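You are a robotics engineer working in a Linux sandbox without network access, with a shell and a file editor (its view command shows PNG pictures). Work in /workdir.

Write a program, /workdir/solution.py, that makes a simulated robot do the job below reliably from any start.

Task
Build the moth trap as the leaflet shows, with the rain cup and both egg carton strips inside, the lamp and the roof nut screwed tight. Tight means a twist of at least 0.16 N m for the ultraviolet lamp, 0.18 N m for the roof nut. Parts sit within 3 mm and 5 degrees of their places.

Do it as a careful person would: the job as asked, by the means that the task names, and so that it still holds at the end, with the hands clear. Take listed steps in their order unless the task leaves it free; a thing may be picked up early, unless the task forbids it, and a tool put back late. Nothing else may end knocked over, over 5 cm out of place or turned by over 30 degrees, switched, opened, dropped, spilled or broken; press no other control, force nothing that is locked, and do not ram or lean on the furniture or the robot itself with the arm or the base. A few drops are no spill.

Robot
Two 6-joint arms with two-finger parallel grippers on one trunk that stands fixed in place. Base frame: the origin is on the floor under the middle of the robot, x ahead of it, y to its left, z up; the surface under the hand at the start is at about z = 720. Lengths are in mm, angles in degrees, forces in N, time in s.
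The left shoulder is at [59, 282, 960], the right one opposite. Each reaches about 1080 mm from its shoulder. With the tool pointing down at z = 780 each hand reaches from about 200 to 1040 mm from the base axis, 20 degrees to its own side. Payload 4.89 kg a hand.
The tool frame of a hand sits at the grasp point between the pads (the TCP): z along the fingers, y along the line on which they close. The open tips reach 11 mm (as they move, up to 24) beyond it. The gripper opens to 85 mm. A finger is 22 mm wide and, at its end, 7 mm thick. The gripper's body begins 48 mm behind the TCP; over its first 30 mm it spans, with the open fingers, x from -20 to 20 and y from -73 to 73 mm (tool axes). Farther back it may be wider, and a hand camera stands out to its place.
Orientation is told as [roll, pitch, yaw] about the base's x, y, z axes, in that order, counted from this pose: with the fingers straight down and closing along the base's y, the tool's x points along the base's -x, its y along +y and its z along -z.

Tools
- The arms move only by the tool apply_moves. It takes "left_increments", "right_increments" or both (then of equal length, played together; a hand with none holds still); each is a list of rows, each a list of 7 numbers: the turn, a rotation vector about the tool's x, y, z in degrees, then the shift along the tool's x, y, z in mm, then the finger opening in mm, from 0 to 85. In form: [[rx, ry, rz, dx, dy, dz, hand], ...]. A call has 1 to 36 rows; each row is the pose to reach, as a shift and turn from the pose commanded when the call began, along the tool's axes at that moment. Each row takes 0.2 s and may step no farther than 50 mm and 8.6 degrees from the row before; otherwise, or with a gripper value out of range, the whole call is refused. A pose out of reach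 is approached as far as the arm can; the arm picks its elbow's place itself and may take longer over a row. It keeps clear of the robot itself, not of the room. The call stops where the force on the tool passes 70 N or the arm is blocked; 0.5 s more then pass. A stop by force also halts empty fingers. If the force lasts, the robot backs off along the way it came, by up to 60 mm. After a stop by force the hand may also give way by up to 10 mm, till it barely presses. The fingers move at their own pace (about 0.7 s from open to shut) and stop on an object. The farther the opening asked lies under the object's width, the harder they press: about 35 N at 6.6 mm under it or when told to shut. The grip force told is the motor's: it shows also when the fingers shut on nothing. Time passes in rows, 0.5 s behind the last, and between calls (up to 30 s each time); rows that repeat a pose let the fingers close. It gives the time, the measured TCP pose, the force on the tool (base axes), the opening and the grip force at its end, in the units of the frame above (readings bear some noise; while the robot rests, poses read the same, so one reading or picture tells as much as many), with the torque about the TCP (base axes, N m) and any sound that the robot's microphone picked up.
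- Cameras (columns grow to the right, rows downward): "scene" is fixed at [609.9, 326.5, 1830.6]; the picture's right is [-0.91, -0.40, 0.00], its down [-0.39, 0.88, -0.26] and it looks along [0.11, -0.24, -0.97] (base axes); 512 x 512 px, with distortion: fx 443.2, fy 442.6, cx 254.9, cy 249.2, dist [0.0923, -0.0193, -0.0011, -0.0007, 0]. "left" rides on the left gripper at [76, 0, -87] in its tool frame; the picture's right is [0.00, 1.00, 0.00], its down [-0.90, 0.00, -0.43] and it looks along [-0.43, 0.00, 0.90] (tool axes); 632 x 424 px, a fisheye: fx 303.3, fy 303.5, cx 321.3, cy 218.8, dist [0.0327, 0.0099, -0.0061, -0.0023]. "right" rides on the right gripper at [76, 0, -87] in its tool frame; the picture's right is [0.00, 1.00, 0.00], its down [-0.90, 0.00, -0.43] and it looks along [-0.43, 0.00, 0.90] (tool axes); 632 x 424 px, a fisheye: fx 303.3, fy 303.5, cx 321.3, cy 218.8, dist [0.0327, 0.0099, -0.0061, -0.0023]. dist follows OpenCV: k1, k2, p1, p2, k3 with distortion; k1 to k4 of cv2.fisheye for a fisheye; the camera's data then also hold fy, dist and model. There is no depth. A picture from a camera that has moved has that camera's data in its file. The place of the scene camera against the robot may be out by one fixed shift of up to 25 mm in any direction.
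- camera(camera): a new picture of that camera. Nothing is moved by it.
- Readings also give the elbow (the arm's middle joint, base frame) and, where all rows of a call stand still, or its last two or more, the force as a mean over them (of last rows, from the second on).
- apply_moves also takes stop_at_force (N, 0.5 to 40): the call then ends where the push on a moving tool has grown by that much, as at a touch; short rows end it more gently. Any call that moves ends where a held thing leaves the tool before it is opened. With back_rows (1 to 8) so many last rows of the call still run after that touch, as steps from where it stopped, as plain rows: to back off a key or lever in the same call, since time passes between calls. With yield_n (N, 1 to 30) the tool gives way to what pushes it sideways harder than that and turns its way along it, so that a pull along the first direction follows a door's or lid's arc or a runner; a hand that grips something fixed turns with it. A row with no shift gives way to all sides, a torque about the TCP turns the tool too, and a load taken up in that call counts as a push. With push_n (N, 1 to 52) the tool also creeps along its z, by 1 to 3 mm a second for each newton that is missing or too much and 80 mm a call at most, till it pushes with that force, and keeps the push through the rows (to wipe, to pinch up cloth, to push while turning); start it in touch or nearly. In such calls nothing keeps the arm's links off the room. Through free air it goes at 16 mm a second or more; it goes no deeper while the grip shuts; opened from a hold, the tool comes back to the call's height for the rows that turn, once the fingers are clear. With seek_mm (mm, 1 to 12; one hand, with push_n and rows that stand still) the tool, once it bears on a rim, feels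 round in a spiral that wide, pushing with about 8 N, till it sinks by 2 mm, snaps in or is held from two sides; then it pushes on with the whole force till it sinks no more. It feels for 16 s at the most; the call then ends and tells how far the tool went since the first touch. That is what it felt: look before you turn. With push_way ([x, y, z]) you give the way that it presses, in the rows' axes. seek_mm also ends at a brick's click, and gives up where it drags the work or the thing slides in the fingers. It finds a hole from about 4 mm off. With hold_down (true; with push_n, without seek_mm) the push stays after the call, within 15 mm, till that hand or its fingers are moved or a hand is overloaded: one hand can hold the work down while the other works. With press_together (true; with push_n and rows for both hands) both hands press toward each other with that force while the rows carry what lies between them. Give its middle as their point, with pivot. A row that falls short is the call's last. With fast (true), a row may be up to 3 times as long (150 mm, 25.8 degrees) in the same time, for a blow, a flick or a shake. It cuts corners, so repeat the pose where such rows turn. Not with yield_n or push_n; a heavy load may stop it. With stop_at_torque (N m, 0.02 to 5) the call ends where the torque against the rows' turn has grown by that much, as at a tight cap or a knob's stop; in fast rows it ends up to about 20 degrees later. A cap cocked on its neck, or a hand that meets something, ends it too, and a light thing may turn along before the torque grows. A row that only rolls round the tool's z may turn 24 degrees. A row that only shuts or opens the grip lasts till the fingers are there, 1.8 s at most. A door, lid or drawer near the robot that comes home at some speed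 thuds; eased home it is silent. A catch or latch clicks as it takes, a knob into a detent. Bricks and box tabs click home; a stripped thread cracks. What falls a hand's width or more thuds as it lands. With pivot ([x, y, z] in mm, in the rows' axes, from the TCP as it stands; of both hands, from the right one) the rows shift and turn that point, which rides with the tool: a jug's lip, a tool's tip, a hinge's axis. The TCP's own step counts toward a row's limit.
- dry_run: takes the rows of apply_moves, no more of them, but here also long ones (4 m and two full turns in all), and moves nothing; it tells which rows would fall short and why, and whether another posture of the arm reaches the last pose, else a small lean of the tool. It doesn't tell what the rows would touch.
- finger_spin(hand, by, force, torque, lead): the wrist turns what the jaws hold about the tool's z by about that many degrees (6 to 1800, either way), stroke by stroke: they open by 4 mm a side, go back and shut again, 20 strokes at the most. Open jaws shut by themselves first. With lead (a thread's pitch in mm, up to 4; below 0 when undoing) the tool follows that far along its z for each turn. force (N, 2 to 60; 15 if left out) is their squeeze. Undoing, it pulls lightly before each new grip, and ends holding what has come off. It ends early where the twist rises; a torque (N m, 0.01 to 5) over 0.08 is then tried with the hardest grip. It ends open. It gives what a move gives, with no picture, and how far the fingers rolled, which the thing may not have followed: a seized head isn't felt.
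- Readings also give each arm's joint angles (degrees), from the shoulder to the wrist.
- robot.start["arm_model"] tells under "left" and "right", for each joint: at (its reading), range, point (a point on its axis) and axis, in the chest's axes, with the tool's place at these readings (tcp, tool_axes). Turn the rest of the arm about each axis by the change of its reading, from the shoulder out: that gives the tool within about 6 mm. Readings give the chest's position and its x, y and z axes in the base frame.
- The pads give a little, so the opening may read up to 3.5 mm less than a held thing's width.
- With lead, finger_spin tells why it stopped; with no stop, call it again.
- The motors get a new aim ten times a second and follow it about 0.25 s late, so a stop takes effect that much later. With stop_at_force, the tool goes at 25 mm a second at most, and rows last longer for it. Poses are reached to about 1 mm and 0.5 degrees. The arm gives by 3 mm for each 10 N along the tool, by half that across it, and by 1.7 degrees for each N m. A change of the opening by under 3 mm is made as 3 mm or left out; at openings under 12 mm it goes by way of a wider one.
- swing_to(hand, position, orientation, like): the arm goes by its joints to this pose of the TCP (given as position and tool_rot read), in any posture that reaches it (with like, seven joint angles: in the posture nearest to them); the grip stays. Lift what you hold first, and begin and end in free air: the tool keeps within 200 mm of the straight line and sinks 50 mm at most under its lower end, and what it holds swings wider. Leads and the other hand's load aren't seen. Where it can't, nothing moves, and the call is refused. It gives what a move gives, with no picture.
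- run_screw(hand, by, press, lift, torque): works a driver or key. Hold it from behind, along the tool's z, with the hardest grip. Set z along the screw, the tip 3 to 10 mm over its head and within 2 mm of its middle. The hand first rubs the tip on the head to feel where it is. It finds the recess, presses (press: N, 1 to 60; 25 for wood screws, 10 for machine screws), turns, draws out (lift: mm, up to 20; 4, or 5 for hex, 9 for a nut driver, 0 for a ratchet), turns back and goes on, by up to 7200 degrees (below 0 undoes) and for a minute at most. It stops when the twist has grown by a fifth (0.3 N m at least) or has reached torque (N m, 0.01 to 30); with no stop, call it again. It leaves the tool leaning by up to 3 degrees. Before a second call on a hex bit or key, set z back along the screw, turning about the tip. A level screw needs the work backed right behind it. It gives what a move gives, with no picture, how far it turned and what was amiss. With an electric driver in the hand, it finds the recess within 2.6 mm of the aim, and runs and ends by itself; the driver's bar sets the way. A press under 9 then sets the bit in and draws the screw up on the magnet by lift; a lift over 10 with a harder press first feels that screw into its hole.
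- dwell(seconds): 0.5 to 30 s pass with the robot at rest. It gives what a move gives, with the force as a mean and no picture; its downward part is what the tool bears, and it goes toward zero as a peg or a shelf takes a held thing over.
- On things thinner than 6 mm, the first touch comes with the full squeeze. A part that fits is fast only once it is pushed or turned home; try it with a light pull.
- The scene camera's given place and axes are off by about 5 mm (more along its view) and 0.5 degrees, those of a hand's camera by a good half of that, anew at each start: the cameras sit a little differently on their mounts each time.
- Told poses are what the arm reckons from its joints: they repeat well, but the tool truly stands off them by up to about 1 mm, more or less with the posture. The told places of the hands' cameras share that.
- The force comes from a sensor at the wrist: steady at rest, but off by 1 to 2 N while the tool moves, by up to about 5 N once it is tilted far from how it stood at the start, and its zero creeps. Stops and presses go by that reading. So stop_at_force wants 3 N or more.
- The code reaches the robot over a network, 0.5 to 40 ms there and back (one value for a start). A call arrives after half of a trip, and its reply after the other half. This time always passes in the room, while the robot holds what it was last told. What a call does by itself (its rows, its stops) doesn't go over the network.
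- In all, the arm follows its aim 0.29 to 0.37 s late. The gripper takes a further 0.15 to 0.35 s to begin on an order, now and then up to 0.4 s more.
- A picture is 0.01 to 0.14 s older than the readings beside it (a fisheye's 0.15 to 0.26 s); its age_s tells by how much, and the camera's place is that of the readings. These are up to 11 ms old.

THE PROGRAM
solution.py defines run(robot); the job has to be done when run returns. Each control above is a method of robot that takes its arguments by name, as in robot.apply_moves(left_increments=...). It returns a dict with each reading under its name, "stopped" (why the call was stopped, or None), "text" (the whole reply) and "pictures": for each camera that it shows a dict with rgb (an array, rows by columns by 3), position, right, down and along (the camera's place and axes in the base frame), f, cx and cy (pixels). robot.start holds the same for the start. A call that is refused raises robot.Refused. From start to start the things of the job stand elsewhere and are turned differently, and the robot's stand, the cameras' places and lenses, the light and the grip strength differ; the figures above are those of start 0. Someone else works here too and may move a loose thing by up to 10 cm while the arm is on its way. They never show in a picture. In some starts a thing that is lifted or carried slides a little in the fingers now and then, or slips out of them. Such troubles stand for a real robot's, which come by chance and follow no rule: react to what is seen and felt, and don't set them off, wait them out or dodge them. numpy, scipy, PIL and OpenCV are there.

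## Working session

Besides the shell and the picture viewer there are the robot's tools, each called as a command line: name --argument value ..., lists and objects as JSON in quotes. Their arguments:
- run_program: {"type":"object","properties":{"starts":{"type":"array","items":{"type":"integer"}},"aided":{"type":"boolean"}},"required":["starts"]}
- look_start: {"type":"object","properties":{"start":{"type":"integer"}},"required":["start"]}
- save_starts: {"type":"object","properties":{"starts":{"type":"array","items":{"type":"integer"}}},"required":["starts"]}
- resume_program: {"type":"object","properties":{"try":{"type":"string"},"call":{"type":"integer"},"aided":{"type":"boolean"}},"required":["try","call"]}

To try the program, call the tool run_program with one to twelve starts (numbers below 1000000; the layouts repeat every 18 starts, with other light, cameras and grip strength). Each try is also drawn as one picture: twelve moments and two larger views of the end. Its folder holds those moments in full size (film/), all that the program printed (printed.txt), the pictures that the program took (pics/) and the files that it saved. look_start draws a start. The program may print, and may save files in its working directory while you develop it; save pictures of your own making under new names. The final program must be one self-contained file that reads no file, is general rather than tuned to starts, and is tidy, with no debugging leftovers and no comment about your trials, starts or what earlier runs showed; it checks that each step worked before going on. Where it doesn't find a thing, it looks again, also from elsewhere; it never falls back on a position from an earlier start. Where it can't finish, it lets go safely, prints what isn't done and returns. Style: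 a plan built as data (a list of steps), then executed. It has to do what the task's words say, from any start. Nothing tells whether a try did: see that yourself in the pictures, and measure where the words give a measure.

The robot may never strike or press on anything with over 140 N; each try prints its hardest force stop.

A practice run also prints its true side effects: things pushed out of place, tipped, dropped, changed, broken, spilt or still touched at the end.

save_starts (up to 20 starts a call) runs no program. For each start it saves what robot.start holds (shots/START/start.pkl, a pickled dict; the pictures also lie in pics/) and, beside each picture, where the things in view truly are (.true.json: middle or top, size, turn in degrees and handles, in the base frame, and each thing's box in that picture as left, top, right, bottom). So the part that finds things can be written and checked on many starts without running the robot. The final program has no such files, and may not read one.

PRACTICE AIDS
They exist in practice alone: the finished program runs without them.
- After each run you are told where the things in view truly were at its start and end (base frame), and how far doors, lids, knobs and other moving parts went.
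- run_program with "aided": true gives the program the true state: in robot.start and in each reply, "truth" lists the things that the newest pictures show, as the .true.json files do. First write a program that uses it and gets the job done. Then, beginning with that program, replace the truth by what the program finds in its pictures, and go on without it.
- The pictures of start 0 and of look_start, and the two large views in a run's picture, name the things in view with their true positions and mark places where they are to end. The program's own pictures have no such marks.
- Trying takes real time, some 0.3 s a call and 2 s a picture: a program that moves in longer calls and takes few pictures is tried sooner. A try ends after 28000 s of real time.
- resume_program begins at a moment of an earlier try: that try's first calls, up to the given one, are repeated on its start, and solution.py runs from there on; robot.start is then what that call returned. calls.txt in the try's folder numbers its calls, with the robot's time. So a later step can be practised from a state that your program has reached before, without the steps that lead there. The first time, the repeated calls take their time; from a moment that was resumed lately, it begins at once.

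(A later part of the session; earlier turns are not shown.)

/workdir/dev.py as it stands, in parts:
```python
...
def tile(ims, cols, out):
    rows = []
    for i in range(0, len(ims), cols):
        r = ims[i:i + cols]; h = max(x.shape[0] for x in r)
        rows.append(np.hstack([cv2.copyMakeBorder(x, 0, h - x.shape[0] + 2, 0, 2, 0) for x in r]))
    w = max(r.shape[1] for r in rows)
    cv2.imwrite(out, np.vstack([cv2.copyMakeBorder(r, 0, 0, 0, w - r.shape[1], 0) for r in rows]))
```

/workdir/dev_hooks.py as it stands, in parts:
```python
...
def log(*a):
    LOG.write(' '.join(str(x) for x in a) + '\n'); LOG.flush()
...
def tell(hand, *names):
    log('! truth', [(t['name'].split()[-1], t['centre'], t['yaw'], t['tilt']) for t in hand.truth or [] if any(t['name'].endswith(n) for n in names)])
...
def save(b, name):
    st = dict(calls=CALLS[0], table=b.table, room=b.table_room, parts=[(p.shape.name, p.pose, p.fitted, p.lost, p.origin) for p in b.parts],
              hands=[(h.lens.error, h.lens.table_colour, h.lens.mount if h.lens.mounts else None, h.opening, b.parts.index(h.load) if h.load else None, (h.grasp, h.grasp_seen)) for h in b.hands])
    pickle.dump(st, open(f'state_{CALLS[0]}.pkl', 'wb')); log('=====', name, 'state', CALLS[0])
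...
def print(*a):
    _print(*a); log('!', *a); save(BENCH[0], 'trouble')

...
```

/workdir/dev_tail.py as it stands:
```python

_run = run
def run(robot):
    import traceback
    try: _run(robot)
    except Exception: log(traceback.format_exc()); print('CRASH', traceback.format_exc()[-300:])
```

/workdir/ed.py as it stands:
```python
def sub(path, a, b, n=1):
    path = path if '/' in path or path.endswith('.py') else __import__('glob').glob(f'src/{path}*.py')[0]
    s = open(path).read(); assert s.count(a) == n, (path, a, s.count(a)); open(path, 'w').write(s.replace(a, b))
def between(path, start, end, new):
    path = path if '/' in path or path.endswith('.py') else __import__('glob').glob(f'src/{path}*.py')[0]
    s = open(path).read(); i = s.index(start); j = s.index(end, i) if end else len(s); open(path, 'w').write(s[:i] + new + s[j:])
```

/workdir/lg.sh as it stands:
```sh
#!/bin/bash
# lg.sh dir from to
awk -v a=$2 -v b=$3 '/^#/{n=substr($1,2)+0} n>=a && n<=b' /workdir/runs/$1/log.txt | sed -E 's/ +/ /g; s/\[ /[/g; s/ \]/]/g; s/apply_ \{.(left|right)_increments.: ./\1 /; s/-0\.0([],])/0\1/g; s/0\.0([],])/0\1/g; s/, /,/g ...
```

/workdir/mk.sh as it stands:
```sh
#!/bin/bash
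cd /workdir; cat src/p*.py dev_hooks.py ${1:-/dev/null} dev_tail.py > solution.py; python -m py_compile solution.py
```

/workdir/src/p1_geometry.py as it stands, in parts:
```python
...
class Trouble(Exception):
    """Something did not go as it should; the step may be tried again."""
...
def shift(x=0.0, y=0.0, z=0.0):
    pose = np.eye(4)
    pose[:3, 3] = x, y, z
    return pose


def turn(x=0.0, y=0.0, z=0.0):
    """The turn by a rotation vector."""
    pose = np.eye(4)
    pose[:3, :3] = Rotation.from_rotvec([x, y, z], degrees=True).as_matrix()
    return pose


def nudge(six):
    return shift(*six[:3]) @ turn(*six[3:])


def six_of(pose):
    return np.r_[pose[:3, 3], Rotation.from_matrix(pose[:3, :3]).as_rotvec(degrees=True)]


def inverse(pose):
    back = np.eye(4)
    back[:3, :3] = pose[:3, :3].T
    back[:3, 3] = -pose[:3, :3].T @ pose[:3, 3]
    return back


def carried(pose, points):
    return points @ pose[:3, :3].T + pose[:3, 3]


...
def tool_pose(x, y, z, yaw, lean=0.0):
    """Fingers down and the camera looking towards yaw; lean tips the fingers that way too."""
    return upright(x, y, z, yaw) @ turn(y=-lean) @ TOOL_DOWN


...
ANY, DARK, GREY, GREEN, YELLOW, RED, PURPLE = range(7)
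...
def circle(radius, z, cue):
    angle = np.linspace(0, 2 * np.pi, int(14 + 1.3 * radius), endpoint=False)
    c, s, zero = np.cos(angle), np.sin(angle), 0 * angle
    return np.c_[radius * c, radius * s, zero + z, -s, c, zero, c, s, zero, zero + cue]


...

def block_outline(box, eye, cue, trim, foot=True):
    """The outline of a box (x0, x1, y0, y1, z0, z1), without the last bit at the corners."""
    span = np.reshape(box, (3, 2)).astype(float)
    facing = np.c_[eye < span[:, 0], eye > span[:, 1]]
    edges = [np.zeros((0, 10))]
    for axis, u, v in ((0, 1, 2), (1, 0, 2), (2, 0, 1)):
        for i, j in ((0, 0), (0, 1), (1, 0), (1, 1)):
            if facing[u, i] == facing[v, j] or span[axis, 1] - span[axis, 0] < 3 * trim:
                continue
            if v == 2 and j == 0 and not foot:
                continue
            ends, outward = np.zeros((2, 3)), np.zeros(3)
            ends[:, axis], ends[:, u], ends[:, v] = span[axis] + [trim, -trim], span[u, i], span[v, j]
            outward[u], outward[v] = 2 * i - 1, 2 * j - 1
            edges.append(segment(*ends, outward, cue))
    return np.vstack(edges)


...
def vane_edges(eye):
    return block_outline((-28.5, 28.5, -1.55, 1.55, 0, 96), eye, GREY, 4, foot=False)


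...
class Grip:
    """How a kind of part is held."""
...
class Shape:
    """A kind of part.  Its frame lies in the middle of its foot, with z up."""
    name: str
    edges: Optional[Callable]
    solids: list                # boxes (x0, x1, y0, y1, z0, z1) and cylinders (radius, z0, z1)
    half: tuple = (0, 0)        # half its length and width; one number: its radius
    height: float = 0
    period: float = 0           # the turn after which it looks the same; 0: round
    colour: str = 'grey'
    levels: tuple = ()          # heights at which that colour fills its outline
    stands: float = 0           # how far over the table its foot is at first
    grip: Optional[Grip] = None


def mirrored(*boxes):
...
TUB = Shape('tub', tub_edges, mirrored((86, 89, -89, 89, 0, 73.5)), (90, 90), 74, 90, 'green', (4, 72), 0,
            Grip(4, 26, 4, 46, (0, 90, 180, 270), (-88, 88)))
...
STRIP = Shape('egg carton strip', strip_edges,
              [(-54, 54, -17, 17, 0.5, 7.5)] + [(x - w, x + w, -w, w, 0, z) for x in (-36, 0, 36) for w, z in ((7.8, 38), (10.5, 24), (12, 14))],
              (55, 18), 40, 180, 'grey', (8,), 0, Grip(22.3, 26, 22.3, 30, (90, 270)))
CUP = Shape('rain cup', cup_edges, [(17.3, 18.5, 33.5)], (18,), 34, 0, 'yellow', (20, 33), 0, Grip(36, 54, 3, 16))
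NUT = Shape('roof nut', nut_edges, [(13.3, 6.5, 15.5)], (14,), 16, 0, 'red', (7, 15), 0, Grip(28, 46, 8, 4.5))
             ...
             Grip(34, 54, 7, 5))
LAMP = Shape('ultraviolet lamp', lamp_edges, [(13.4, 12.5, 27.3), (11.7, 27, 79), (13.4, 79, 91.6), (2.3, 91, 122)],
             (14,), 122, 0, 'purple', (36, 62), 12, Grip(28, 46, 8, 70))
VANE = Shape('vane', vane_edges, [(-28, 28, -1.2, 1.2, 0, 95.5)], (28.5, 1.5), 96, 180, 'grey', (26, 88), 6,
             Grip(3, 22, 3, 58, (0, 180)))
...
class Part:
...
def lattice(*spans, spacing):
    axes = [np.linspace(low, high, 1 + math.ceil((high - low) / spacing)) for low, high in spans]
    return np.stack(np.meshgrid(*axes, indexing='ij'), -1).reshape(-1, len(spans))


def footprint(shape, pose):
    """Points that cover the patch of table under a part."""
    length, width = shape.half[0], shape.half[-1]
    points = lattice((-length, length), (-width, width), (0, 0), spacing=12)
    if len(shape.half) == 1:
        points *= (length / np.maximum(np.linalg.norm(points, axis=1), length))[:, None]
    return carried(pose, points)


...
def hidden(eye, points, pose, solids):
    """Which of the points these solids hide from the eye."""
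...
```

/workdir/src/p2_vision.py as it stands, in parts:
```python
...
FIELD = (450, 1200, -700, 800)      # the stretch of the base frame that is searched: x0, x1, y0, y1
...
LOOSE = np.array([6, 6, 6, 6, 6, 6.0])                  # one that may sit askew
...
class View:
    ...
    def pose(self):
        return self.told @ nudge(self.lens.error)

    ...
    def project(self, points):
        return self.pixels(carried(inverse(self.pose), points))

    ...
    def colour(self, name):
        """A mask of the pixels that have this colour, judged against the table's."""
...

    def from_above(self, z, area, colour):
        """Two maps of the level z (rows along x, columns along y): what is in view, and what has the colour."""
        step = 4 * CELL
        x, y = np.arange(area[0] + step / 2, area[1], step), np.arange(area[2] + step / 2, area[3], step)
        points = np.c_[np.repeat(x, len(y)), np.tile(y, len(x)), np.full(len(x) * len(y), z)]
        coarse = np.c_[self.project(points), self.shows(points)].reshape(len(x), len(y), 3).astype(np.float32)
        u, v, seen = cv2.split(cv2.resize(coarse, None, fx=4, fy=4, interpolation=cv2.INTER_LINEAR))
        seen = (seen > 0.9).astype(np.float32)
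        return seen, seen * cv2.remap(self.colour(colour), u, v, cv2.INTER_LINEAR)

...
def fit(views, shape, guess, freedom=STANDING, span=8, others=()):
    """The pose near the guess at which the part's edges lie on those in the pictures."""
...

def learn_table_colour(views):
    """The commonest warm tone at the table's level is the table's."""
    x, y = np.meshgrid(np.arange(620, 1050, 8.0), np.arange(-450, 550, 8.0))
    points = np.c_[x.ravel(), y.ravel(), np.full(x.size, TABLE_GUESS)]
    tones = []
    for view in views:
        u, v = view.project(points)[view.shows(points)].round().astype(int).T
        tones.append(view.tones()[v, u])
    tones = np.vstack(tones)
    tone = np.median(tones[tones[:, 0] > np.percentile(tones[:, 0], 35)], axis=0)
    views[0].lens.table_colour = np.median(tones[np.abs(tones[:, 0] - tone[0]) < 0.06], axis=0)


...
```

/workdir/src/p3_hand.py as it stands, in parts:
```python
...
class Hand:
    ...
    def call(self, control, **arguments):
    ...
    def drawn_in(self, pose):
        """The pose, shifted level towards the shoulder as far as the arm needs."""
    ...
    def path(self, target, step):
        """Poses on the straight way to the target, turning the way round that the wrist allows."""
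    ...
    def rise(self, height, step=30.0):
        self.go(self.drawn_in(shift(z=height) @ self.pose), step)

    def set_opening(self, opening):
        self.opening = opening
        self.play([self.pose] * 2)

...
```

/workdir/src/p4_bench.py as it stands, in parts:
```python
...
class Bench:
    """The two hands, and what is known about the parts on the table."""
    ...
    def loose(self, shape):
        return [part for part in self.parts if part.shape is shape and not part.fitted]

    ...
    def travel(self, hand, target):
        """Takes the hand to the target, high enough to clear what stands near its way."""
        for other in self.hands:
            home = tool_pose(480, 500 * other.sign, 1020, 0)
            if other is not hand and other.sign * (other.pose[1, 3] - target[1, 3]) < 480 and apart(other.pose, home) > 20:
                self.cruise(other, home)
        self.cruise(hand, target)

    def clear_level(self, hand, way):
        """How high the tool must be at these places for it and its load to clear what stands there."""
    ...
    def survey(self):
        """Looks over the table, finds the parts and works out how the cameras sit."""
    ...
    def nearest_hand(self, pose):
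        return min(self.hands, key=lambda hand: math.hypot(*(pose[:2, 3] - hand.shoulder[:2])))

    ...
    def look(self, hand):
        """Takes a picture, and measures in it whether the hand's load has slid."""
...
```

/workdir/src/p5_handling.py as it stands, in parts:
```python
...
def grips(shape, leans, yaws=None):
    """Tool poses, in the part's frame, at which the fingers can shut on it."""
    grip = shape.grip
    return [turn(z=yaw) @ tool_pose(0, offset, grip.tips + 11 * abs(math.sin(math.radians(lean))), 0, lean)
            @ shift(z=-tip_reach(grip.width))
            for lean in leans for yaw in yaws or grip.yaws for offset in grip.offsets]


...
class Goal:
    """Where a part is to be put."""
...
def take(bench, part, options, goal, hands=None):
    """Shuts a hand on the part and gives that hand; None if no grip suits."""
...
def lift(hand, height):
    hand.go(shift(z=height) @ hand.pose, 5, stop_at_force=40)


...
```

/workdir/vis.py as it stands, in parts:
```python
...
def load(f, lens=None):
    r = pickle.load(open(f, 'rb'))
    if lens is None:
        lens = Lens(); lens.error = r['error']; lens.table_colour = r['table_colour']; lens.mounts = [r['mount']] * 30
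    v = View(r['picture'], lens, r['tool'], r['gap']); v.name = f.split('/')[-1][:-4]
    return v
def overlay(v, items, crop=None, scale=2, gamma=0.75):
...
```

```bash
cd /workdir && grep -n "is not where" -B3 runs/026_start32/log.txt | cut -c1-160 | head -5; ls runs/026_start33/*.pkl | tail -22 | xargs -n1 basename | tr '\n' ' '; cat sh.py; for d in runs/026*; do echo -n "$d: "; grep "slid\|slipped\|shut_o" $d/log.txt | awk '/shut_o/{printf "%s ", $3; next} {printf "[%s] ", $NF}' | cut -c1-400; echo; done
```

```text
445-#326 t630 apply_ {'right_increments': '4r [0.1, -0.1, -8.9, -17.9, 68.7, 0.5, 27.0]'} -> p[867.6 -86.2 976.4] rot[ 0.   0.3 29.7] F[-0.9 -0.4 -1.1] T[ 0.07 
446-#327 look 327r
447-     fit check_1 tub s0.58/53 at [744.7  84.6 719.9] yaw 135.3 d[27.9 -1.3  0.  -0.   0.   0.7]
448:! put the roof on: the tub is not where it was
300l.pkl 303l.pkl 305l.pkl 307l.pkl 310l.pkl 312l.pkl 314l.pkl fits.pkl state_121.pkl state_155.pkl state_186.pkl state_213.pkl state_246.pkl state_273.pkl state_285.pkl state_294.pkl state_300.pkl state_307.pkl state_314.pkl state_318.pkl state_67.pkl state_94.pkl from vis import *
from dev import tile
import sys
d=sys.argv[1]; sc=float(sys.argv[2]); cols=int(sys.argv[3])
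fs=[f for n in sys.argv[4:] for f in sorted(glob.glob(f'runs/{d}/{n}[lr].pkl'))]
tile([overlay(load(f),[],scale=sc) for f in fs],cols,'v/m.png')
runs/026_start30: cup strip strip strip lid lamp vane vane vane vane roof nut 

runs/026_start31: tub cup strip strip tub lid lamp vane vane vane vane roof nut 

runs/026_start32: tub cup strip strip tub lid lamp vane vane vane vane roof 

runs/026_start33: tub cup strip strip lid [6.9] lamp vane vane [6.4] vane vane [fingers] 

runs/026_start34: strip tub cup strip strip tub lid lamp vane vane vane vane roof nut 

runs/026_start35: tub cup strip strip tub lid lamp vane vane vane vane roof nut 

runs/026_start36: strip tub cup strip strip strip lid lamp vane vane vane vane roof nut 

runs/026_start37: tub cup strip strip [1.5] roof tub lid lamp vane vane vane vane roof nut [-0.2] 
```

```bash
cd /workdir && ./lg.sh 026_start33 281 285 200 | grep "^#"; python - <<'EOF'
import pickle
for d,n in (('026_start33','283l'),('026_start33','289l'),('024_start4','312l'),('024_start4','316l'),('024_start4','319l')):
    p=pickle.load(open(f'runs/{d}/{n}.pkl','rb')); print(d,n,p['tool'][:3,3].round(1),[(t['centre'],t['tilt']) for t in p['truth'] if t['name']=='vane'])
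import glob
# true slide of held things, per look
for d in sorted(glob.glob('runs/02[456]_*')):
    out=[];last=None
    for f in sorted(glob.glob(d+'/[0-9]*[lr].pkl')):
        p=pickle.load(open(f,'rb'))
        if p['gap']>40 or not p['truth']: last=None; continue
        t=p['tool'][:3,3]
        c=min(p['truth'],key=lambda x: sum((a-b)**2 for a,b in zip(x['centre'],t-[0,0,25])))
        dz=t[2]-c['centre'][2]
        if last and last[0]==c['name'] and abs(dz-last[1])>2 and abs(dz-last[1])<45 and abs(p['gap']-last[2])<2: out.append(f"{f[-8:-4]} {c['name'].split()[-1]} {dz-last[1]:.0f}")
        last=(c['name'],dz,p['gap'])
    print(d[5:],out)
EOF
```

```text
#281 t557 left 12r [0.1,0,-0.2,0,0.5,31.7,22.0]','stop_at_force': 6} -> p[674.1 552. 808.] rot[0.1 0. 3.5] F[0.3 -0.8 -0.4] T[0.09 0.09 0.01] gap22.4 gf0.1 
#282 t559 left 2r [0,0,0,0,0,0,0]'} -> p[674.1 552.3 808.] rot[-0.1 -0.4 3.4] F[0.5 -0.8 -0.6] T[0.18 0.12 0.] gap2.9 gf38.0 
#283 look 283l
#284 t561 left 7r [0,0,0,-0.2,-0.1,-30,0]','stop_at_force': 40} -> p[674.1 552.7 838.3] rot[-0.2 -0.4 3.5] F[0.8 -0.2 -1.4] T[0. 0.16 -0.01] gap2.9 gf37.9 
#285 t562 left 10r [0,0,0,-1.4,-0.7,-202.2,0]'} -> p[674.6 552.1 926.7] rot[-0.2 0. 3.5] F[0.3 0. -1.2] T[-0.01 0.08 0.01] gap0.0 gf31.6 stopped in row 5 (left hand): the held thing left the tool; the
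026_start33 283l [674.1 552.3 808. ] [([674.0, 552.0, 774.0], 0), ([664.0, 67.0, 846.0], 0), ([702.0, 130.0, 846.0], 0), ([764.0, 91.0, 846.0], 0)]
026_start33 289l [749.5 567.  982.9] [([674.0, 552.0, 774.0], 0), ([664.0, 67.0, 846.0], 0), ([702.0, 130.0, 846.0], 0), ([764.0, 91.0, 846.0], 0)]
024_start4 312l [669.  320.3 815.3] [([669.0, 321.0, 774.0], 0), ([747.0, -45.0, 846.0], 0), ([683.0, -7.0, 846.0], 2), ([721.0, 54.0, 846.0], 0)]
024_start4 316l [ 809.1   24.7 1042. ] [([809.0, 25.0, 988.0], 0), ([747.0, -45.0, 846.0], 0), ([683.0, -7.0, 846.0], 2), ([721.0, 54.0, 846.0], 0)]
024_start4 319l [785.   17.1 914.2] [([785.0, 18.0, 853.0], 0), ([747.0, -45.0, 846.0], 0), ([683.0, -7.0, 846.0], 2), ([721.0, 54.0, 846.0], 0)]
024_start0 ['339l vane 17']
024_start1 []
024_start2 ['284l vane 6']
024_start4 ['166l lid 3', '251l vane 6', '316l vane 13', '319l vane 7', '384l vane 3']
024_start5 []
024_start6 []
025_start27 []
025_start28 []
025_start29 ['143l lid 6', '264l vane 7']
026_start30 []
026_start31 []
026_start32 []
026_start33 ['141l lid 7', '227l vane 5']
026_start34 ['328l vane 2']
026_start35 []
026_start36 []
026_start37 []
```

```bash
cd /workdir && cat vis.py dev.py | head -70; cat > body_drop.py <<'EOF'

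def drop_one(b, part, rng, height, share, target):
    hand = take(b, part, grips(part.shape, (0, -8, 8, -16, 16, -24, 24) if not part.shape.stands else (0,)), Goal(part.pose))
    if not hand: raise Trouble('no grip')
    lift(hand, 30)
    hand.rise(max(height - 30, b.clear_level(hand, np.linspace(hand.pose[:3, 3], np.r_[target, 0], 20)) - hand.pose[2, 3]) * (1 if share else rng.uniform(.2, 1)), 25)
    end = hand.pose.copy(); end[:2, 3] += max(share, 0.0) * (np.array(target) - end[:2, 3])
    if not share: end[2, 3] += 60
    poses = hand.path(hand.drawn_in(end), 25); poses += [poses[-1]] * 2
    rows = [[*map(float, s[3:]), *map(float, s[:3]), float(hand.opening)] for s in (six_of(inverse(hand.pose) @ p) for p in poses)]
    for r in rows[max(0, len(rows) - 6):]: r[6] = min(85., hand.gap + 14)
    hand.load = None; hand.opening = rows[-1][6]
    hand.call('apply_moves', **{hand.side + '_increments': rows})
    part.pose = hand.pose @ hand.grasp; part.lost = True
    hand.rise(40)
    return hand

def run(robot):
    b = Bench(robot); b.survey(); rng = np.random.default_rng(int(robot.start['left_position'][0] * 10))
    tub = b.loose(TUB)[0]
    todo = [b.loose(CUP)[0], b.loose(NUT)[0], b.loose(STRIP)[0], b.loose(LAMP)[0]] + b.loose(VANE)[:3]
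    for part in todo:
        try:
            share = rng.choice([0, .3, .6, 1.], p=[.2, .3, .25, .25])
            if part.shape is VANE and share == 1: share = .45
            height = {VANE: 230, LAMP: 130, NUT: 230}.get(part.shape, 95)
            hand = drop_one(b, part, rng, height, share, tub.pose[:2, 3] + rng.uniform(-60, 60, 2))
            x, y = part.pose[:2, 3]; hand = b.nearest_hand(part.pose); hand.opening = 85
            for swing in (0, 70, -70):
                tool = tool_pose(x, y, b.table + 200, math.degrees(math.atan2(y - hand.shoulder[1], x)) + swing)
                b.travel(hand, hand.drawn_in(tool)); v = hand.look()
            t = min((t for t in hand.truth if t['name'].endswith(part.shape.name)), key=lambda t: math.hypot(t['centre'][0] - x, t['centre'][1] - y) - 200 * (t['tilt'] > 5), default=None)
            log('! DROP', v.name, part.shape.name, share, part.pose[:3, 3].round(), t and (t['centre'], t['yaw'], t['tilt'])); save(b, 'drop')
            b.parts.remove(part)
        except Trouble as e:
            log('! trouble', e)
            for h in b.hands: h.load = None; h.set_opening(85); h.rise(100)
EOF
./mk.sh body_drop.py
```

```text
exec(open('/workdir/src/p1_geometry.py').read()); exec(open('/workdir/src/p2_vision.py').read())
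import pickle, json, glob, time
np.set_printoptions(precision=2, suppress=True, linewidth=200)
def oldview(f, lens):
    r = pickle.load(open(f, 'rb')); tp, tR, side, w = r['tool']; T = np.eye(4); T[:3, :3] = tR; T[:3, 3] = tp
    return View(r['pictures'][side], lens, T, w)
def truth(s):
    T = {}
    for c in ('scene', 'left', 'right'):
        for t in json.load(open(f'/workdir/shots/{s%18}/pics/000_{c}.true.json'))['things']: T[(t['name'], tuple(t['centre']))] = t
    return list(T.values())
def load(f, lens=None):
    r = pickle.load(open(f, 'rb'))
    if lens is None:
        lens = Lens(); lens.error = r['error']; lens.table_colour = r['table_colour']; lens.mounts = [r['mount']] * 30
    v = View(r['picture'], lens, r['tool'], r['gap']); v.name = f.split('/')[-1][:-4]
    return v
def overlay(v, items, crop=None, scale=2, gamma=0.75):
    im = cv2.resize((255 * (v.rgb[:, :, ::-1] / 255) ** gamma).astype(np.uint8), None, fx=scale, fy=scale, interpolation=cv2.INTER_CUBIC)
    for sh, pose in items:
        eye = v.pose[:3, 3]; e = sh.edges(carried(inverse(pose), eye)); p = carried(pose, e[:, :3])
        p = p[v.shows(p) & ~hidden(eye, p, pose, sh.solids)]
        for u in v.project(p): cv2.circle(im, tuple(int(round(((c + .5) * scale - .5) * 16)) for c in u), 12, (0, 0, 255), -1, cv2.LINE_AA, 4)
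    if crop: im = im[int(crop[1] * scale):int(crop[3] * scale), int(crop[0] * scale):int(crop[2] * scale)].copy()
    cv2.putText(im, v.name, (4, 14), 0, 0.5, (0, 255, 255), 1)
    return im
from lib0 import *
import json, glob, os
np.set_printoptions(precision=2, suppress=True, linewidth=200)
def cam(f):
    r = pickle.load(open(f, 'rb')); c = Cam(list(r['pictures'].values())[0]); c.tool = r.get('tool'); return c
def Rz(a):
    a = math.radians(a); return np.array([[math.cos(a), -math.sin(a), 0], [math.sin(a), math.cos(a), 0], [0, 0, 1]])
def plane_view(c, o, u, v, ur, vr, s=6, gamma=0.7, grid=10):
    """rectified picture of the plane o + a u + b v with a mm grid; v is up"""
    a = np.arange(ur[0], ur[1], 1 / s); b = np.arange(vr[1], vr[0], -1 / s)
    P = np.array(o, float) + a[None, :, None] * np.array(u, float) + b[:, None, None] * np.array(v, float)
    uv = c.project(P).astype(np.float32)
    im = cv2.remap(c.rgb[:, :, ::-1].copy(), uv[..., 0], uv[..., 1], cv2.INTER_CUBIC)
    im = (255 * (im / 255.) ** gamma).astype(np.uint8)
    ov = im.copy()
    for x in range(int(math.ceil(ur[0] / grid)) * grid, int(ur[1]), grid):
        X = int(round((x - ur[0]) * s)); cv2.line(ov, (X, 0), (X, im.shape[0]), (0, 255, 255), 1)
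    for y in range(int(math.ceil(vr[0] / grid)) * grid, int(vr[1]), grid):
        Y = int(round((vr[1] - y) * s)); cv2.line(ov, (0, Y), (im.shape[1], Y), (0, 255, 255), 1)
    im = cv2.addWeighted(im, 0.75, ov, 0.25, 0)
    for x in range(int(math.ceil(ur[0] / grid)) * grid, int(ur[1]), grid):
        cv2.putText(im, str(x), (int((x - ur[0]) * s) + 1, 10), 0, 0.35, (0, 0, 255), 1)
    for y in range(int(math.ceil(vr[0] / grid)) * grid, int(vr[1]), grid):
        cv2.putText(im, str(y), (0, int((vr[1] - y) * s) - 1), 0, 0.35, (0, 0, 255), 1)
    return im
def tile(ims, cols, out):
    rows = []
    for i in range(0, len(ims), cols):
        r = ims[i:i + cols]; h = max(x.shape[0] for x in r)
        rows.append(np.hstack([cv2.copyMakeBorder(x, 0, h - x.shape[0] + 2, 0, 2, 0) for x in r]))
    w = max(r.shape[1] for r in rows)
    cv2.imwrite(out, np.vstack([cv2.copyMakeBorder(r, 0, 0, 0, w - r.shape[1], 0) for r in rows]))
```

run_program --starts '[10,11,15,17]' --aided true

```text
start 10: the program ran to its end; ended at 309 s after 197 calls; force stops 0; side effects: none; picture: runs/027_start10/film.png
truly, at the start (base frame, mm): moth trap tub middle [817.0, 61.0, 757.0], turned -157.0 degrees; egg carton strip middle [636.0, 35.0, 740.0], turned -72.0 degrees; egg carton strip middle [774.0, -390.0, 740.0], turned -2.0 degrees; rain cup middle [642.0, -282.0, 737.0], turned 83.0 degrees; funnel lid middle [969.0, 347.0, 748.0], turned 131.0 degrees; vane middle [700.0, 420.0, 774.0], turned -108.0 degrees; vane middle [687.0, 380.0, 774.0], turned -108.0 degrees; vane middle [674.0, 340.0, 774.0], turned -108.0 degrees; vane middle [661.0, 300.0, 774.0], turned -108.0 degrees; rain roof middle [810.0, -180.0, 730.0], turned -90.0 degrees;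 ultraviolet lamp middle [646.0, 250.0, 793.0], turned -108.0 degrees; roof nut middle [663.0, -175.0, 728.0], turned -57.0 degrees; vane rack middle [672.0, 334.0, 732.0], turned -108.0 degrees
truly, at the end (base frame, mm): moth trap tub middle [817.0, 61.0, 757.0], turned -157.0 degrees; egg carton strip middle [663.0, 37.0, 740.0], turned -75.0 degrees; egg carton strip middle [774.0, -390.0, 740.0], turned -2.0 degrees; rain cup middle [711.0, -217.0, 736.0], turned 157.0 degrees; funnel lid middle [969.0, 347.0, 748.0], turned 131.0 degrees; vane middle [700.0, 420.0, 774.0], turned -108.0 degrees; vane middle [703.0, 289.0, 748.0], turned 177.0 degrees; vane middle [669.0, 276.0, 745.0], turned -170.0 degrees; vane middle [750.0, 194.0, 721.0], turned -141.0 degrees; rain roof middle [810.0, -180.0, 730.0], turned -90.0 degrees; ultraviolet lamp middle [690.0, 179.0, 781.0], turned -100.0 degrees; roof nut middle [662.0, -175.0, 728.0], turned -46.0 degrees; vane rack middle [672.0, 334.0, 732.0], turned -108.0 degrees

start 11: the program ran to its end; ended at 311 s after 190 calls; force stops 0; side effects: none; picture: runs/027_start11/film.png
truly, at the start (base frame, mm): moth trap tub middle [858.0, 113.0, 757.0], turned 46.0 degrees; egg carton strip middle [655.0, -15.0, 740.0], turned -41.0 degrees; egg carton strip middle [674.0, -210.0, 740.0], turned 160.0 degrees; rain cup middle [777.0, -247.0, 737.0], turned 28.0 degrees; funnel lid middle [868.0, 450.0, 748.0], turned 108.0 degrees; vane middle [673.0, 473.0, 774.0], turned -90.0 degrees; vane middle [673.0, 431.0, 774.0], turned -90.0 degrees; vane middle [674.0, 389.0, 774.0], turned -90.0 degrees; vane middle [674.0, 347.0, 774.0], turned -90.0 degrees; rain roof middle [943.0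, -141.0, 730.0], turned 14.0 degrees; ultraviolet lamp middle [674.0, 295.0, 793.0], turned -90.0 degrees; roof nut middle [763.0, -101.0, 728.0], turned -40.0 degrees; vane rack middle [674.0, 383.0, 732.0], turned -90.0 degrees
truly, at the end (base frame, mm): moth trap tub middle [858.0, 113.0, 757.0], turned 46.0 degrees; egg carton strip middle [655.0, -15.0, 740.0], turned -41.0 degrees; egg carton strip middle [632.0, -288.0, 740.0], turned 165.0 degrees; rain cup middle [781.0, -18.0, 736.0], turned 18.0 degrees; funnel lid middle [868.0, 450.0, 748.0], turned 108.0 degrees; vane middle [673.0, 473.0, 774.0], turned -90.0 degrees; vane middle [743.0, 279.0, 724.0], turned -62.0 degrees; vane middle [855.0, 271.0, 723.0], turned -6.0 degrees; vane middle [772.0, 265.0, 721.0], turned -97.0 degrees; rain roof middle [943.0, -141.0, 730.0], turned 14.0 degrees; ultraviolet lamp middle [725.0, 182.0, 734.0], turned -32.0 degrees; roof nut middle [778.0, -77.0, 728.0], turned -44.0 degrees; vane rack middle [674.0, 383.0, 732.0], turned -90.0 degrees; leaflet middle [1169.0, 119.0, 853.0], turned -86.0 degrees

start 15: the program ran to its end; ended at 316 s after 195 calls; force stops 0; side effects: trap vane on the floor; picture: runs/027_start15/film.png
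truly, at the start (base frame, mm): moth trap tub middle [835.0, 176.0, 757.0], turned 96.0 degrees; egg carton strip middle [782.0, -79.0, 740.0], turned 62.0 degrees; egg carton strip middle [790.0, -253.0, 740.0], turned 93.0 degrees; rain cup middle [697.0, -140.0, 737.0], turned 91.0 degrees; funnel lid middle [838.0, 399.0, 748.0], turned -178.0 degrees; vane middle [674.0, 553.0, 774.0], turned -87.0 degrees; vane middle [676.0, 511.0, 774.0], turned -87.0 degrees; vane middle [679.0, 469.0, 774.0], turned -87.0 degrees; vane middle [681.0, 427.0, 774.0], turned -87.0 degrees; rain roof middle [932.0, -83.0, 730.0], turned 174.0 degrees; ultraviolet lamp middle [684.0, 375.0, 793.0], turned -87.0 degrees; roof nut middle [983.0, -296.0, 728.0], turned 13.0 degrees; vane rack middle [679.0, 463.0, 732.0], turned -87.0 degrees
truly, at the end (base frame, mm):

start 17: the program ran to its end; ended at 313 s after 189 calls; force stops 0; side effects: none; picture: runs/027_start17/film.png
truly, at the start (base frame, mm): moth trap tub middle [829.0, 29.0, 757.0], turned -167.0 degrees; egg carton strip middle [665.0, -143.0, 740.0], turned 96.0 degrees; egg carton strip middle [727.0, -425.0, 740.0], turned 66.0 degrees; rain cup middle [636.0, -318.0, 737.0], turned -24.0 degrees; funnel lid middle [945.0, 256.0, 748.0], turned -1.0 degrees; vane middle [689.0, 435.0, 774.0], turned -64.0 degrees; vane middle [708.0, 397.0, 774.0], turned -64.0 degrees; vane middle [726.0, 360.0, 774.0], turned -64.0 degrees; vane middle [745.0, 322.0, 774.0], turned -64.0 degrees; rain roof middle [832.0, -194.0, 730.0], turned -13.0 degrees; ultraviolet lamp middle [768.0, 276.0, 793.0], turned -64.0 degrees; roof nut middle [894.0, -432.0, 728.0], turned -6.0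 degrees; vane rack middle [729.0, 354.0, 732.0], turned -64.0 degrees
truly, at the end (base frame, mm):
```

```bash
cd /workdir; for d in runs/027*; do echo $d; grep "^! " $d/log.txt | cut -c3-120; done
```

```text
runs/027_start10
DROP 052r rain cup 0.3 [ 761. -177.  815.] ([711.0, -217.0, 736.0], 157.0, 74)
DROP 073r roof nut 0.0 [ 662. -174.  862.] ([662.0, -175.0, 728.0], -46.0, 0)
DROP 096l egg carton strip 0.3 [687.  37. 816.] ([663.0, 37.0, 740.0], -75.0, 0)
DROP 122l ultraviolet lamp 0.6 [723. 127. 863.] ([690.0, 179.0, 781.0], -100.0, 0)
DROP 147l vane 0.45 [752. 184. 957.] ([750.0, 194.0, 721.0], -141.0, 90)
DROP 172l vane 0.3 [720. 273. 957.] ([669.0, 277.0, 745.0], -166.0, 90)
DROP 197l vane 0.3 [722. 284. 957.] ([703.0, 289.0, 748.0], 177.0, 90)
runs/027_start11
DROP 046l rain cup 1.0 [802.  93. 814.] ([781.0, -18.0, 736.0], 18.0, 72)
DROP 074r roof nut 0.3 [795. -49. 951.] ([778.0, -77.0, 728.0], -44.0, 0)
trouble the egg carton strip is not where it was
DROP 115l ultraviolet lamp 0.6 [815. 169. 862.] ([768.0, 210.0, 781.0], -89.0, 0)
DROP 140l vane 0.6 [760. 234. 955.] ([772.0, 265.0, 721.0], 80.0, 90)
DROP 165l vane 0.6 [760. 222. 956.] ([771.0, 265.0, 721.0], -137.0, 90)
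DROP 190l vane 0.6 [774. 263. 956.] ([772.0, 265.0, 721.0], -97.0, 90)
runs/027_start15
DROP 046l rain cup 1.0 [891. 193. 814.] ([819.0, 136.0, 746.0], 67.0, 158)
DROP 071r roof nut 0.0 [ 971. -298.  929.] None
DROP 094l egg carton strip 0.6 [782.  54. 814.] None
DROP 120l ultraviolet lamp 0.3 [728. 330. 862.] None
DROP 145l vane 0.0 [681. 425. 954.] None
DROP 170l vane 0.3 [733. 383. 955.] None
DROP 195l vane 0.45 [765. 338. 956.] None
runs/027_start17
DROP 046l rain cup 1.0 [844.  29. 816.] ([807.0, -32.0, 743.0], -6.0, 60)
DROP 073r roof nut 0.0 [ 895. -431.  892.] None
trouble the egg carton strip slipped out of the fingers
DROP 114l ultraviolet lamp 0.6 [782. 125. 862.] None
DROP 139l vane 0.3 [757. 235. 957.] None
DROP 164l vane 0.6 [777. 152. 957.] None
DROP 189l vane 0.45 [789. 250. 956.] None
```

```bash
cd /workdir && cat > sx.py <<'EOF'
# sx.py scale cols dir:num ...
from vis import *
from dev import tile
import sys
fs=[glob.glob(f'runs/{a.split(":")[0]}/{int(a.split(":")[1]):03d}[lr].pkl')[0] for a in sys.argv[3:]]
tile([overlay(load(f),[],scale=float(sys.argv[1])) for f in fs],int(sys.argv[2]),'v/m.png')
EOF
python sx.py 0.8 3 027_start10:52 027_start10:122 027_start10:197 027_start15:46 027_start15:94 027_start15:195 027_start17:46 027_start17:114 027_start17:189
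```

```text
(no output)
```

View /workdir/v/m.png

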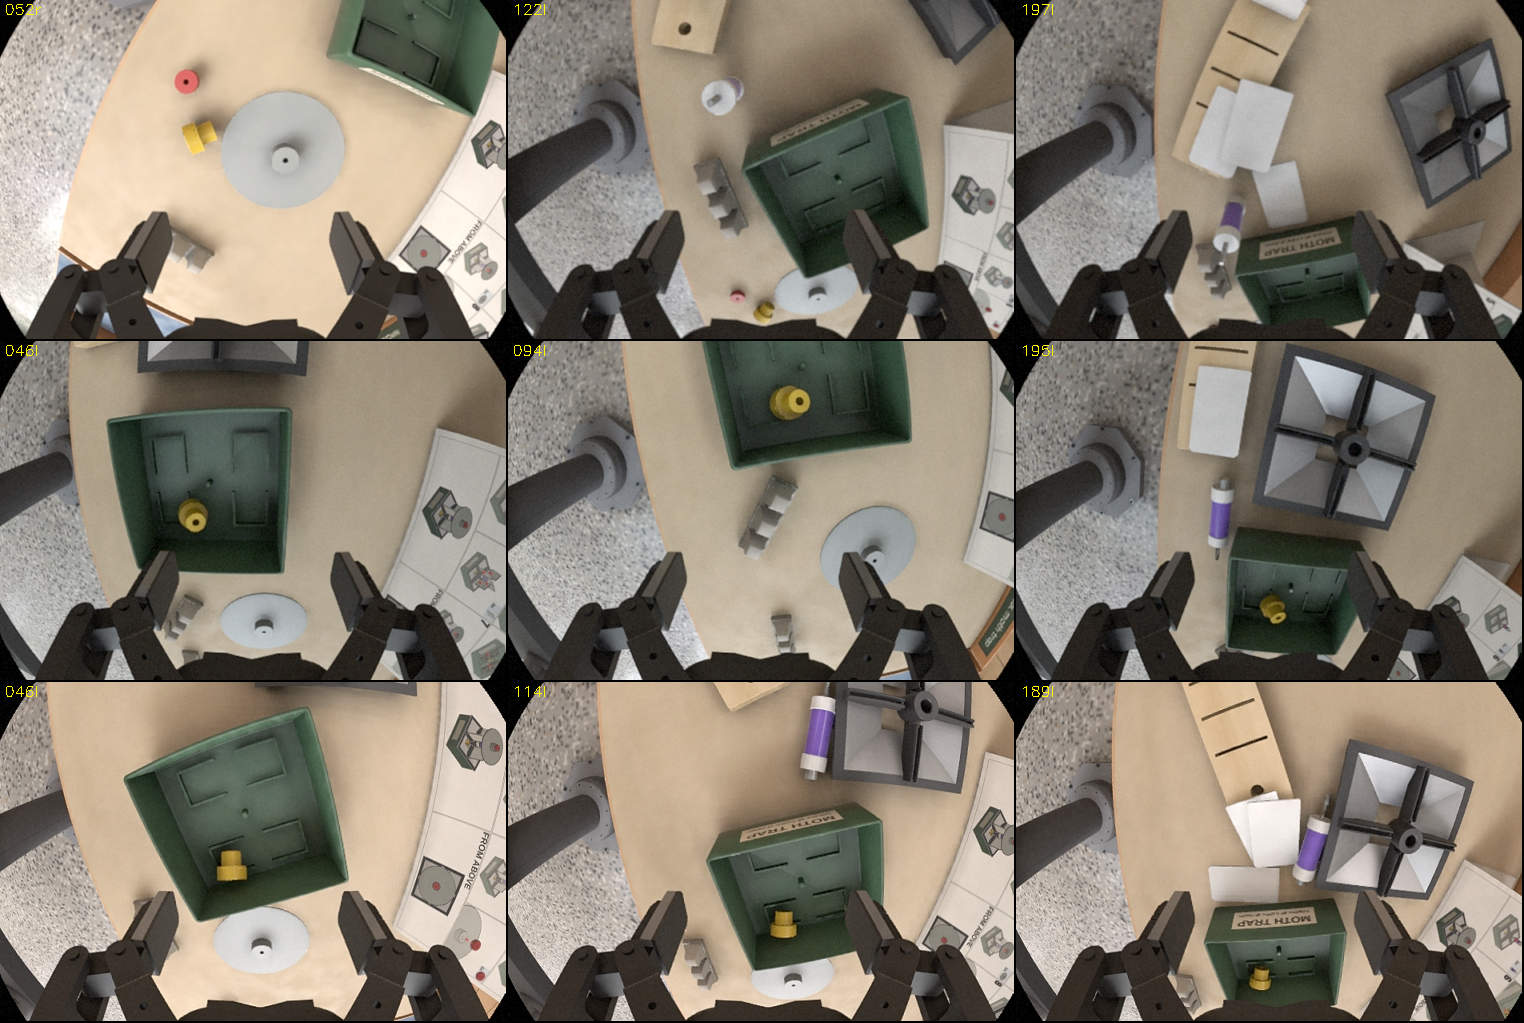

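```bash
cd /workdir && python - <<'EOF'
from ed import *
sub('p2', '''    def from_above(self, z, area, colour):
        """Two maps of the level z (rows along x, columns along y): what is in view, and what has the colour."""
        step = 4 * CELL
''', '''    def from_above(self, z, area, colour, cell=CELL):
        """Two maps of the level z (rows along x, columns along y): what is in view, and what has the colour."""
        step = 4 * cell
''')
sub('p2', '''def learn_table_colour(views):''', '''class Backdrop:
    """A picture cast onto the table's level: 1 where it shows an unknown thing of a part's colour,
    -1 where it shows something else, and 0 where it cannot tell."""
    CELL = 1.25

    def __init__(self, view, shape, table, area, others, bare):
        seen, coloured = view.from_above(table, area, shape.colour, self.CELL)
        self.eye, self.corner = view.pose[:3, 3], np.array([area[0], area[2], table]) + [self.CELL / 2, self.CELL / 2, 0]
        cells = np.indices(seen[::2, ::2].shape).reshape(2, -1).T * 2 * self.CELL
        points = self.corner + np.c_[cells, np.zeros(len(cells))]
        known = np.any([hidden(self.eye, points, o.pose, grown(o.shape.solids, 2)) for o in others], axis=0)
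        plain = ~known & (bare(points) | (shape.colour != 'grey'))
        plain = cv2.resize(plain.reshape(seen[::2, ::2].shape).astype(np.float32), seen.shape[::-1])
        self.map = coloured * (plain if shape.colour == 'grey' else 1) - (seen - coloured) * plain

    def spots(self, size, count):
        """Places on the table where the picture shows most of such a thing, each with how much."""
        heat = cv2.GaussianBlur(self.map.clip(0, 1), (0, 0), size / self.CELL)
        for _ in range(count):
            i, j = np.unravel_index(heat.argmax(), heat.shape)
            yield heat[i, j], self.corner + [i * self.CELL, j * self.CELL, 0]
            cv2.circle(heat, (int(j), int(i)), int(3 * size / self.CELL), 0, -1)

    def cast(self, points, z):
        """Where the lines of sight through the points meet this level."""
        return self.eye + (points - self.eye) * ((self.eye[2] - z) / (self.eye[2] - points[..., 2:]))

    def covered(self, points):
        """The sum of the map over the outline of these points."""
        cells = (self.cast(points, self.corner[2]) - self.corner)[:, :2] / self.CELL
        low = np.maximum(cells.min(0).astype(int), 0)
        patch = self.map[low[0]:max(0, int(cells[:, 0].max()) + 2), low[1]:max(0, int(cells[:, 1].max()) + 2)]
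        if not patch.size:
            return 0.0
        outline = cv2.convexHull((16 * (cells - low)[:, ::-1]).astype(np.int32))
        return float((patch * cv2.fillConvexPoly(np.zeros(patch.shape, np.uint8), outline, 1, cv2.LINE_4, 4)).sum())


def poses_by_outline(backdrops, shape, table):
    """Poses, in any attitude, in which the part's outline covers what the backdrops show, best first."""
    random = np.random.default_rng(0)
    hull = corners(shape.coloured or shape.solids)
    middle = (hull.max(0) + hull.min(0)) / 2
    hull, whole = hull - middle, corners(shape.solids) - middle

    def rated(pose):
        pose[2, 3] += max(0, table - carried(pose, whole)[:, 2].min())
        return sum(backdrop.covered(carried(pose, hull)) for backdrop in backdrops), pose

    size = np.ptp(hull, axis=0).mean() / 3
    spots = sorted([(*spot, backdrop) for backdrop in backdrops for spot in backdrop.spots(size, 2)], key=lambda s: -s[0])
    results = []
    for _, spot, backdrop in [spot for spot in spots if spot[0] > 0.12][:4]:
        tries = []
        for attitude in Rotation.random(250, random).as_matrix():
            pose, z = np.eye(4), table - (whole @ attitude[2]).min() + max(0, random.uniform(-60, 60))
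            pose[:3, :3], pose[:3, 3] = attitude, backdrop.cast(spot, z)
            tries.append(rated(pose))
        for best in sorted(tries, key=lambda t: -t[0])[:4]:
            for spread in np.geomspace(1, 0.1, 260):
                change = random.normal(size=6) * spread * [size, size, size, 25, 25, 25] * (random.random(6) < 0.5)
                best = max(best, rated(best[1] @ nudge(change)), key=lambda t: t[0])
            results.append(best)
    return [pose @ shift(*-middle) for _, pose in sorted(results, key=lambda t: -t[0])]


def detect_fallen(views, backdrops, shape, table, others):
    """Fits of a part that may lie in any attitude."""
    middle = corners(shape.coloured or shape.solids).mean(0)
    flips = [shift(*middle) @ turn(x=angle) @ shift(*-middle) for angle in ((0, 90, 180, 270) if shape is STRIP else (0, 180))]
    fits = []
    for guess in poses_by_outline(backdrops, shape, table)[:8]:
        for flip in flips:
            rough = fit(views, shape, guess @ flip, 2 * LOOSE, 8, others)
            fits.append(fit(views, shape, rough.pose, LOOSE, 3.5, others) if rough.support > 0.4 else rough)
    return fits


def learn_table_colour(views):''')
sub('p1', '''def footprint(shape, pose):''', '''def corners(solids):
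    """Points whose hull is that of the solids."""
    return np.vstack([lattice(*np.reshape(solid, (3, 2)), spacing=999) if len(solid) == 6 else
                      np.vstack([circle(solid[0], z, ANY)[::2, :3] for z in solid[1:]]) for solid in solids])


def grown(solids, margin):
    return [np.add(solid, margin * np.array([-1, 1] * 3 if len(solid) == 6 else [1, -1, 1])) for solid in solids]


def footprint(shape, pose):''')
sub('p1', '''    grip: Optional[Grip] = None
''', '''    grip: Optional[Grip] = None
    coloured: tuple = ()        # the solids that have the colour, if not all have
''')
sub('p1', "[(17.3, 18.5, 33.5)]", "[(11.3, 0.5, 19), (17.3, 18.5, 33.5)]")
sub('p1', "[(13.4, 12.5, 27.3), (11.7, 27, 79)", "[(6, 0.5, 13), (13.4, 12.5, 27.3), (11.7, 27, 79)")
sub('p1', "Grip(28, 46, 8, 70))", "Grip(28, 46, 8, 70), ((12, 28, 78),))")
sub('p1', "eye, GREY, 4, foot=False)", "eye, GREY, 4)")
sub('p1', '''            if v == 2 and j == 0 and not foot:
                continue
''', '')
sub('p1', "def block_outline(box, eye, cue, trim, foot=True):", "def block_outline(box, eye, cue, trim):")
EOF
cat > f1.py <<'EOF'
# f1.py dir:lastview ... : offline search for fallen parts
from vis import *
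from dev import tile
import sys
S={s.name:s for s in list(globals().values()) if isinstance(s,Shape)}
ims=[]
for a in sys.argv[1:]:
    d,n=a.split(':'); n=int(n); st=pickle.load(open(f'runs/{d}/state_{n}.pkl','rb'))
    parts=[Part(S[n_],*r) for n_,*r in st['parts']]; part=[p for p in parts if p.lost][-1]; others=[p for p in parts if p is not part]
    fs=[f for f in sorted(glob.glob(f'runs/{d}/[0-9]*[lr].pkl')) if int(f[-8:-5])<=n][-3:]; views=[load(f) for f in fs]
    room=st['room']
    def bare(points):
        c=((points[:, :2] - [FIELD[0], FIELD[2]]) / CELL).astype(int).clip(0, np.array(room.shape) - 1); return room[c[:,0],c[:,1]]>2
    x,y=part.pose[:2,3]; area=(x-240,x+240,y-240,y+240); t0=time.time()
    B=[Backdrop(v,part.shape,st['table'],area,others,bare) for v in views]; t1=time.time()
    fits=sorted(detect_fallen(views,B,part.shape,st['table'],others),key=lambda f:-f.score)
    if not fits: print(a,'none'); continue
    f=fits[0]; c=(f.pose@shift(z=part.shape.height/2))[:3,3]
    print(a,part.shape.name.split()[-1],f'{t1-t0:.1f}+{time.time()-t1:.1f}s',c.round(1),'tilt',round(math.degrees(math.acos(f.pose[2,2]))),[(round(g.support,2),g.count,round(math.degrees(math.acos(g.pose[2,2])))) for g in fits[:16:3]])
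    for v in views:
        u=v.project(c[None])[0].clip(70,[562,354]); ims.append(overlay(v,[(part.shape,f.pose)],(u[0]-70,u[1]-70,u[0]+70,u[1]+70),1.75))
tile(ims,6,'v/m.png')
EOF
python f1.py 027_start10:52 027_start11:46 027_start15:46 027_start17:46 027_start10:96 027_start10:122 027_start15:120 027_start17:114 027_start10:147 027_start11:140 027_start17:139 027_start10:73
```

```text
027_start10:52 cup 0.4+1.8s [ 711.5 -216.9  734.7] tilt 76 [(0.87, 208, 76), (0.86, 207, 76), (0.86, 205, 76), (0.43, 82, 101), (0.37, 56, 113), (0.32, 48, 131)]
027_start11:46 cup 0.4+1.9s [781.  -19.3 732.9] tilt 73 [(0.89, 175, 73), (0.89, 176, 73), (0.88, 174, 73), (0.49, 115, 106), (0.47, 110, 106), (0.46, 107, 106)]
027_start15:46 cup 0.4+1.8s [818.1 136.3 747.4] tilt 159 [(0.76, 124, 159), (0.73, 119, 159), (0.7, 116, 159), (0.57, 138, 28), (0.31, 75, 36), (0.28, 68, 35)]
027_start17:46 cup 0.4+1.8s [806.9 -31.8 744.8] tilt 59 [(0.64, 172, 59), (0.62, 168, 59), (0.62, 166, 58), (0.54, 83, 166), (0.45, 62, 176), (0.28, 72, 71)]
027_start10:96 strip 0.3+3.8s [663.4  37.  742.2] tilt 1 [(0.81, 423, 1), (0.79, 222, 178), (0.53, 269, 22), (0.42, 184, 87), (0.39, 166, 92), (0.42, 127, 149)]
027_start10:122 lamp 0.3+0.7s [689.6 179.  766.4] tilt 180 [(0.71, 152, 180), (0.48, 103, 169), (0.31, 109, 8)]
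027_start15:120 lamp 0.3+2.1s [713.6 263.1 734.3] tilt 90 [(0.88, 314, 90), (0.88, 312, 91), (0.87, 312, 90), (0.73, 294, 90), (0.72, 291, 91), (0.72, 290, 90)]
027_start17:114 strip 0.3+1.9s [ 778.4 -363.5  751.2] tilt 118 [(0.71, 89, 118), (0.5, 66, 147), (0.39, 51, 70), (0.34, 47, 63), (0.38, 31, 124), (0.37, 29, 119)]
027_start10:147 vane 0.3+1.6s [750.1 194.1 722.7] tilt 90 [(1.0, 234, 90), (1.0, 234, 90), (1.0, 234, 90), (1.0, 234, 90), (1.0, 234, 90), (1.0, 234, 90)]
027_start11:140 vane 0.4+1.7s [771.4 263.9 720.9] tilt 90 [(0.96, 225, 90), (0.96, 225, 90), (0.96, 225, 90), (0.96, 225, 90), (0.96, 225, 90), (0.96, 225, 90)]
027_start17:139 vane 0.4+1.5s [776.7 231.5 739.2] tilt 69 [(1.0, 234, 69), (1.0, 234, 69), (1.0, 234, 69), (0.44, 68, 78), (0.42, 65, 87), (0.37, 57, 90)]
027_start10:73 nut 0.4+1.6s [ 662.4 -174.   727.4] tilt 3 [(0.99, 163, 3), (0.99, 163, 3), (0.98, 162, 4), (0.98, 109, 137), (0.97, 108, 175), (0.95, 106, 138)]
```

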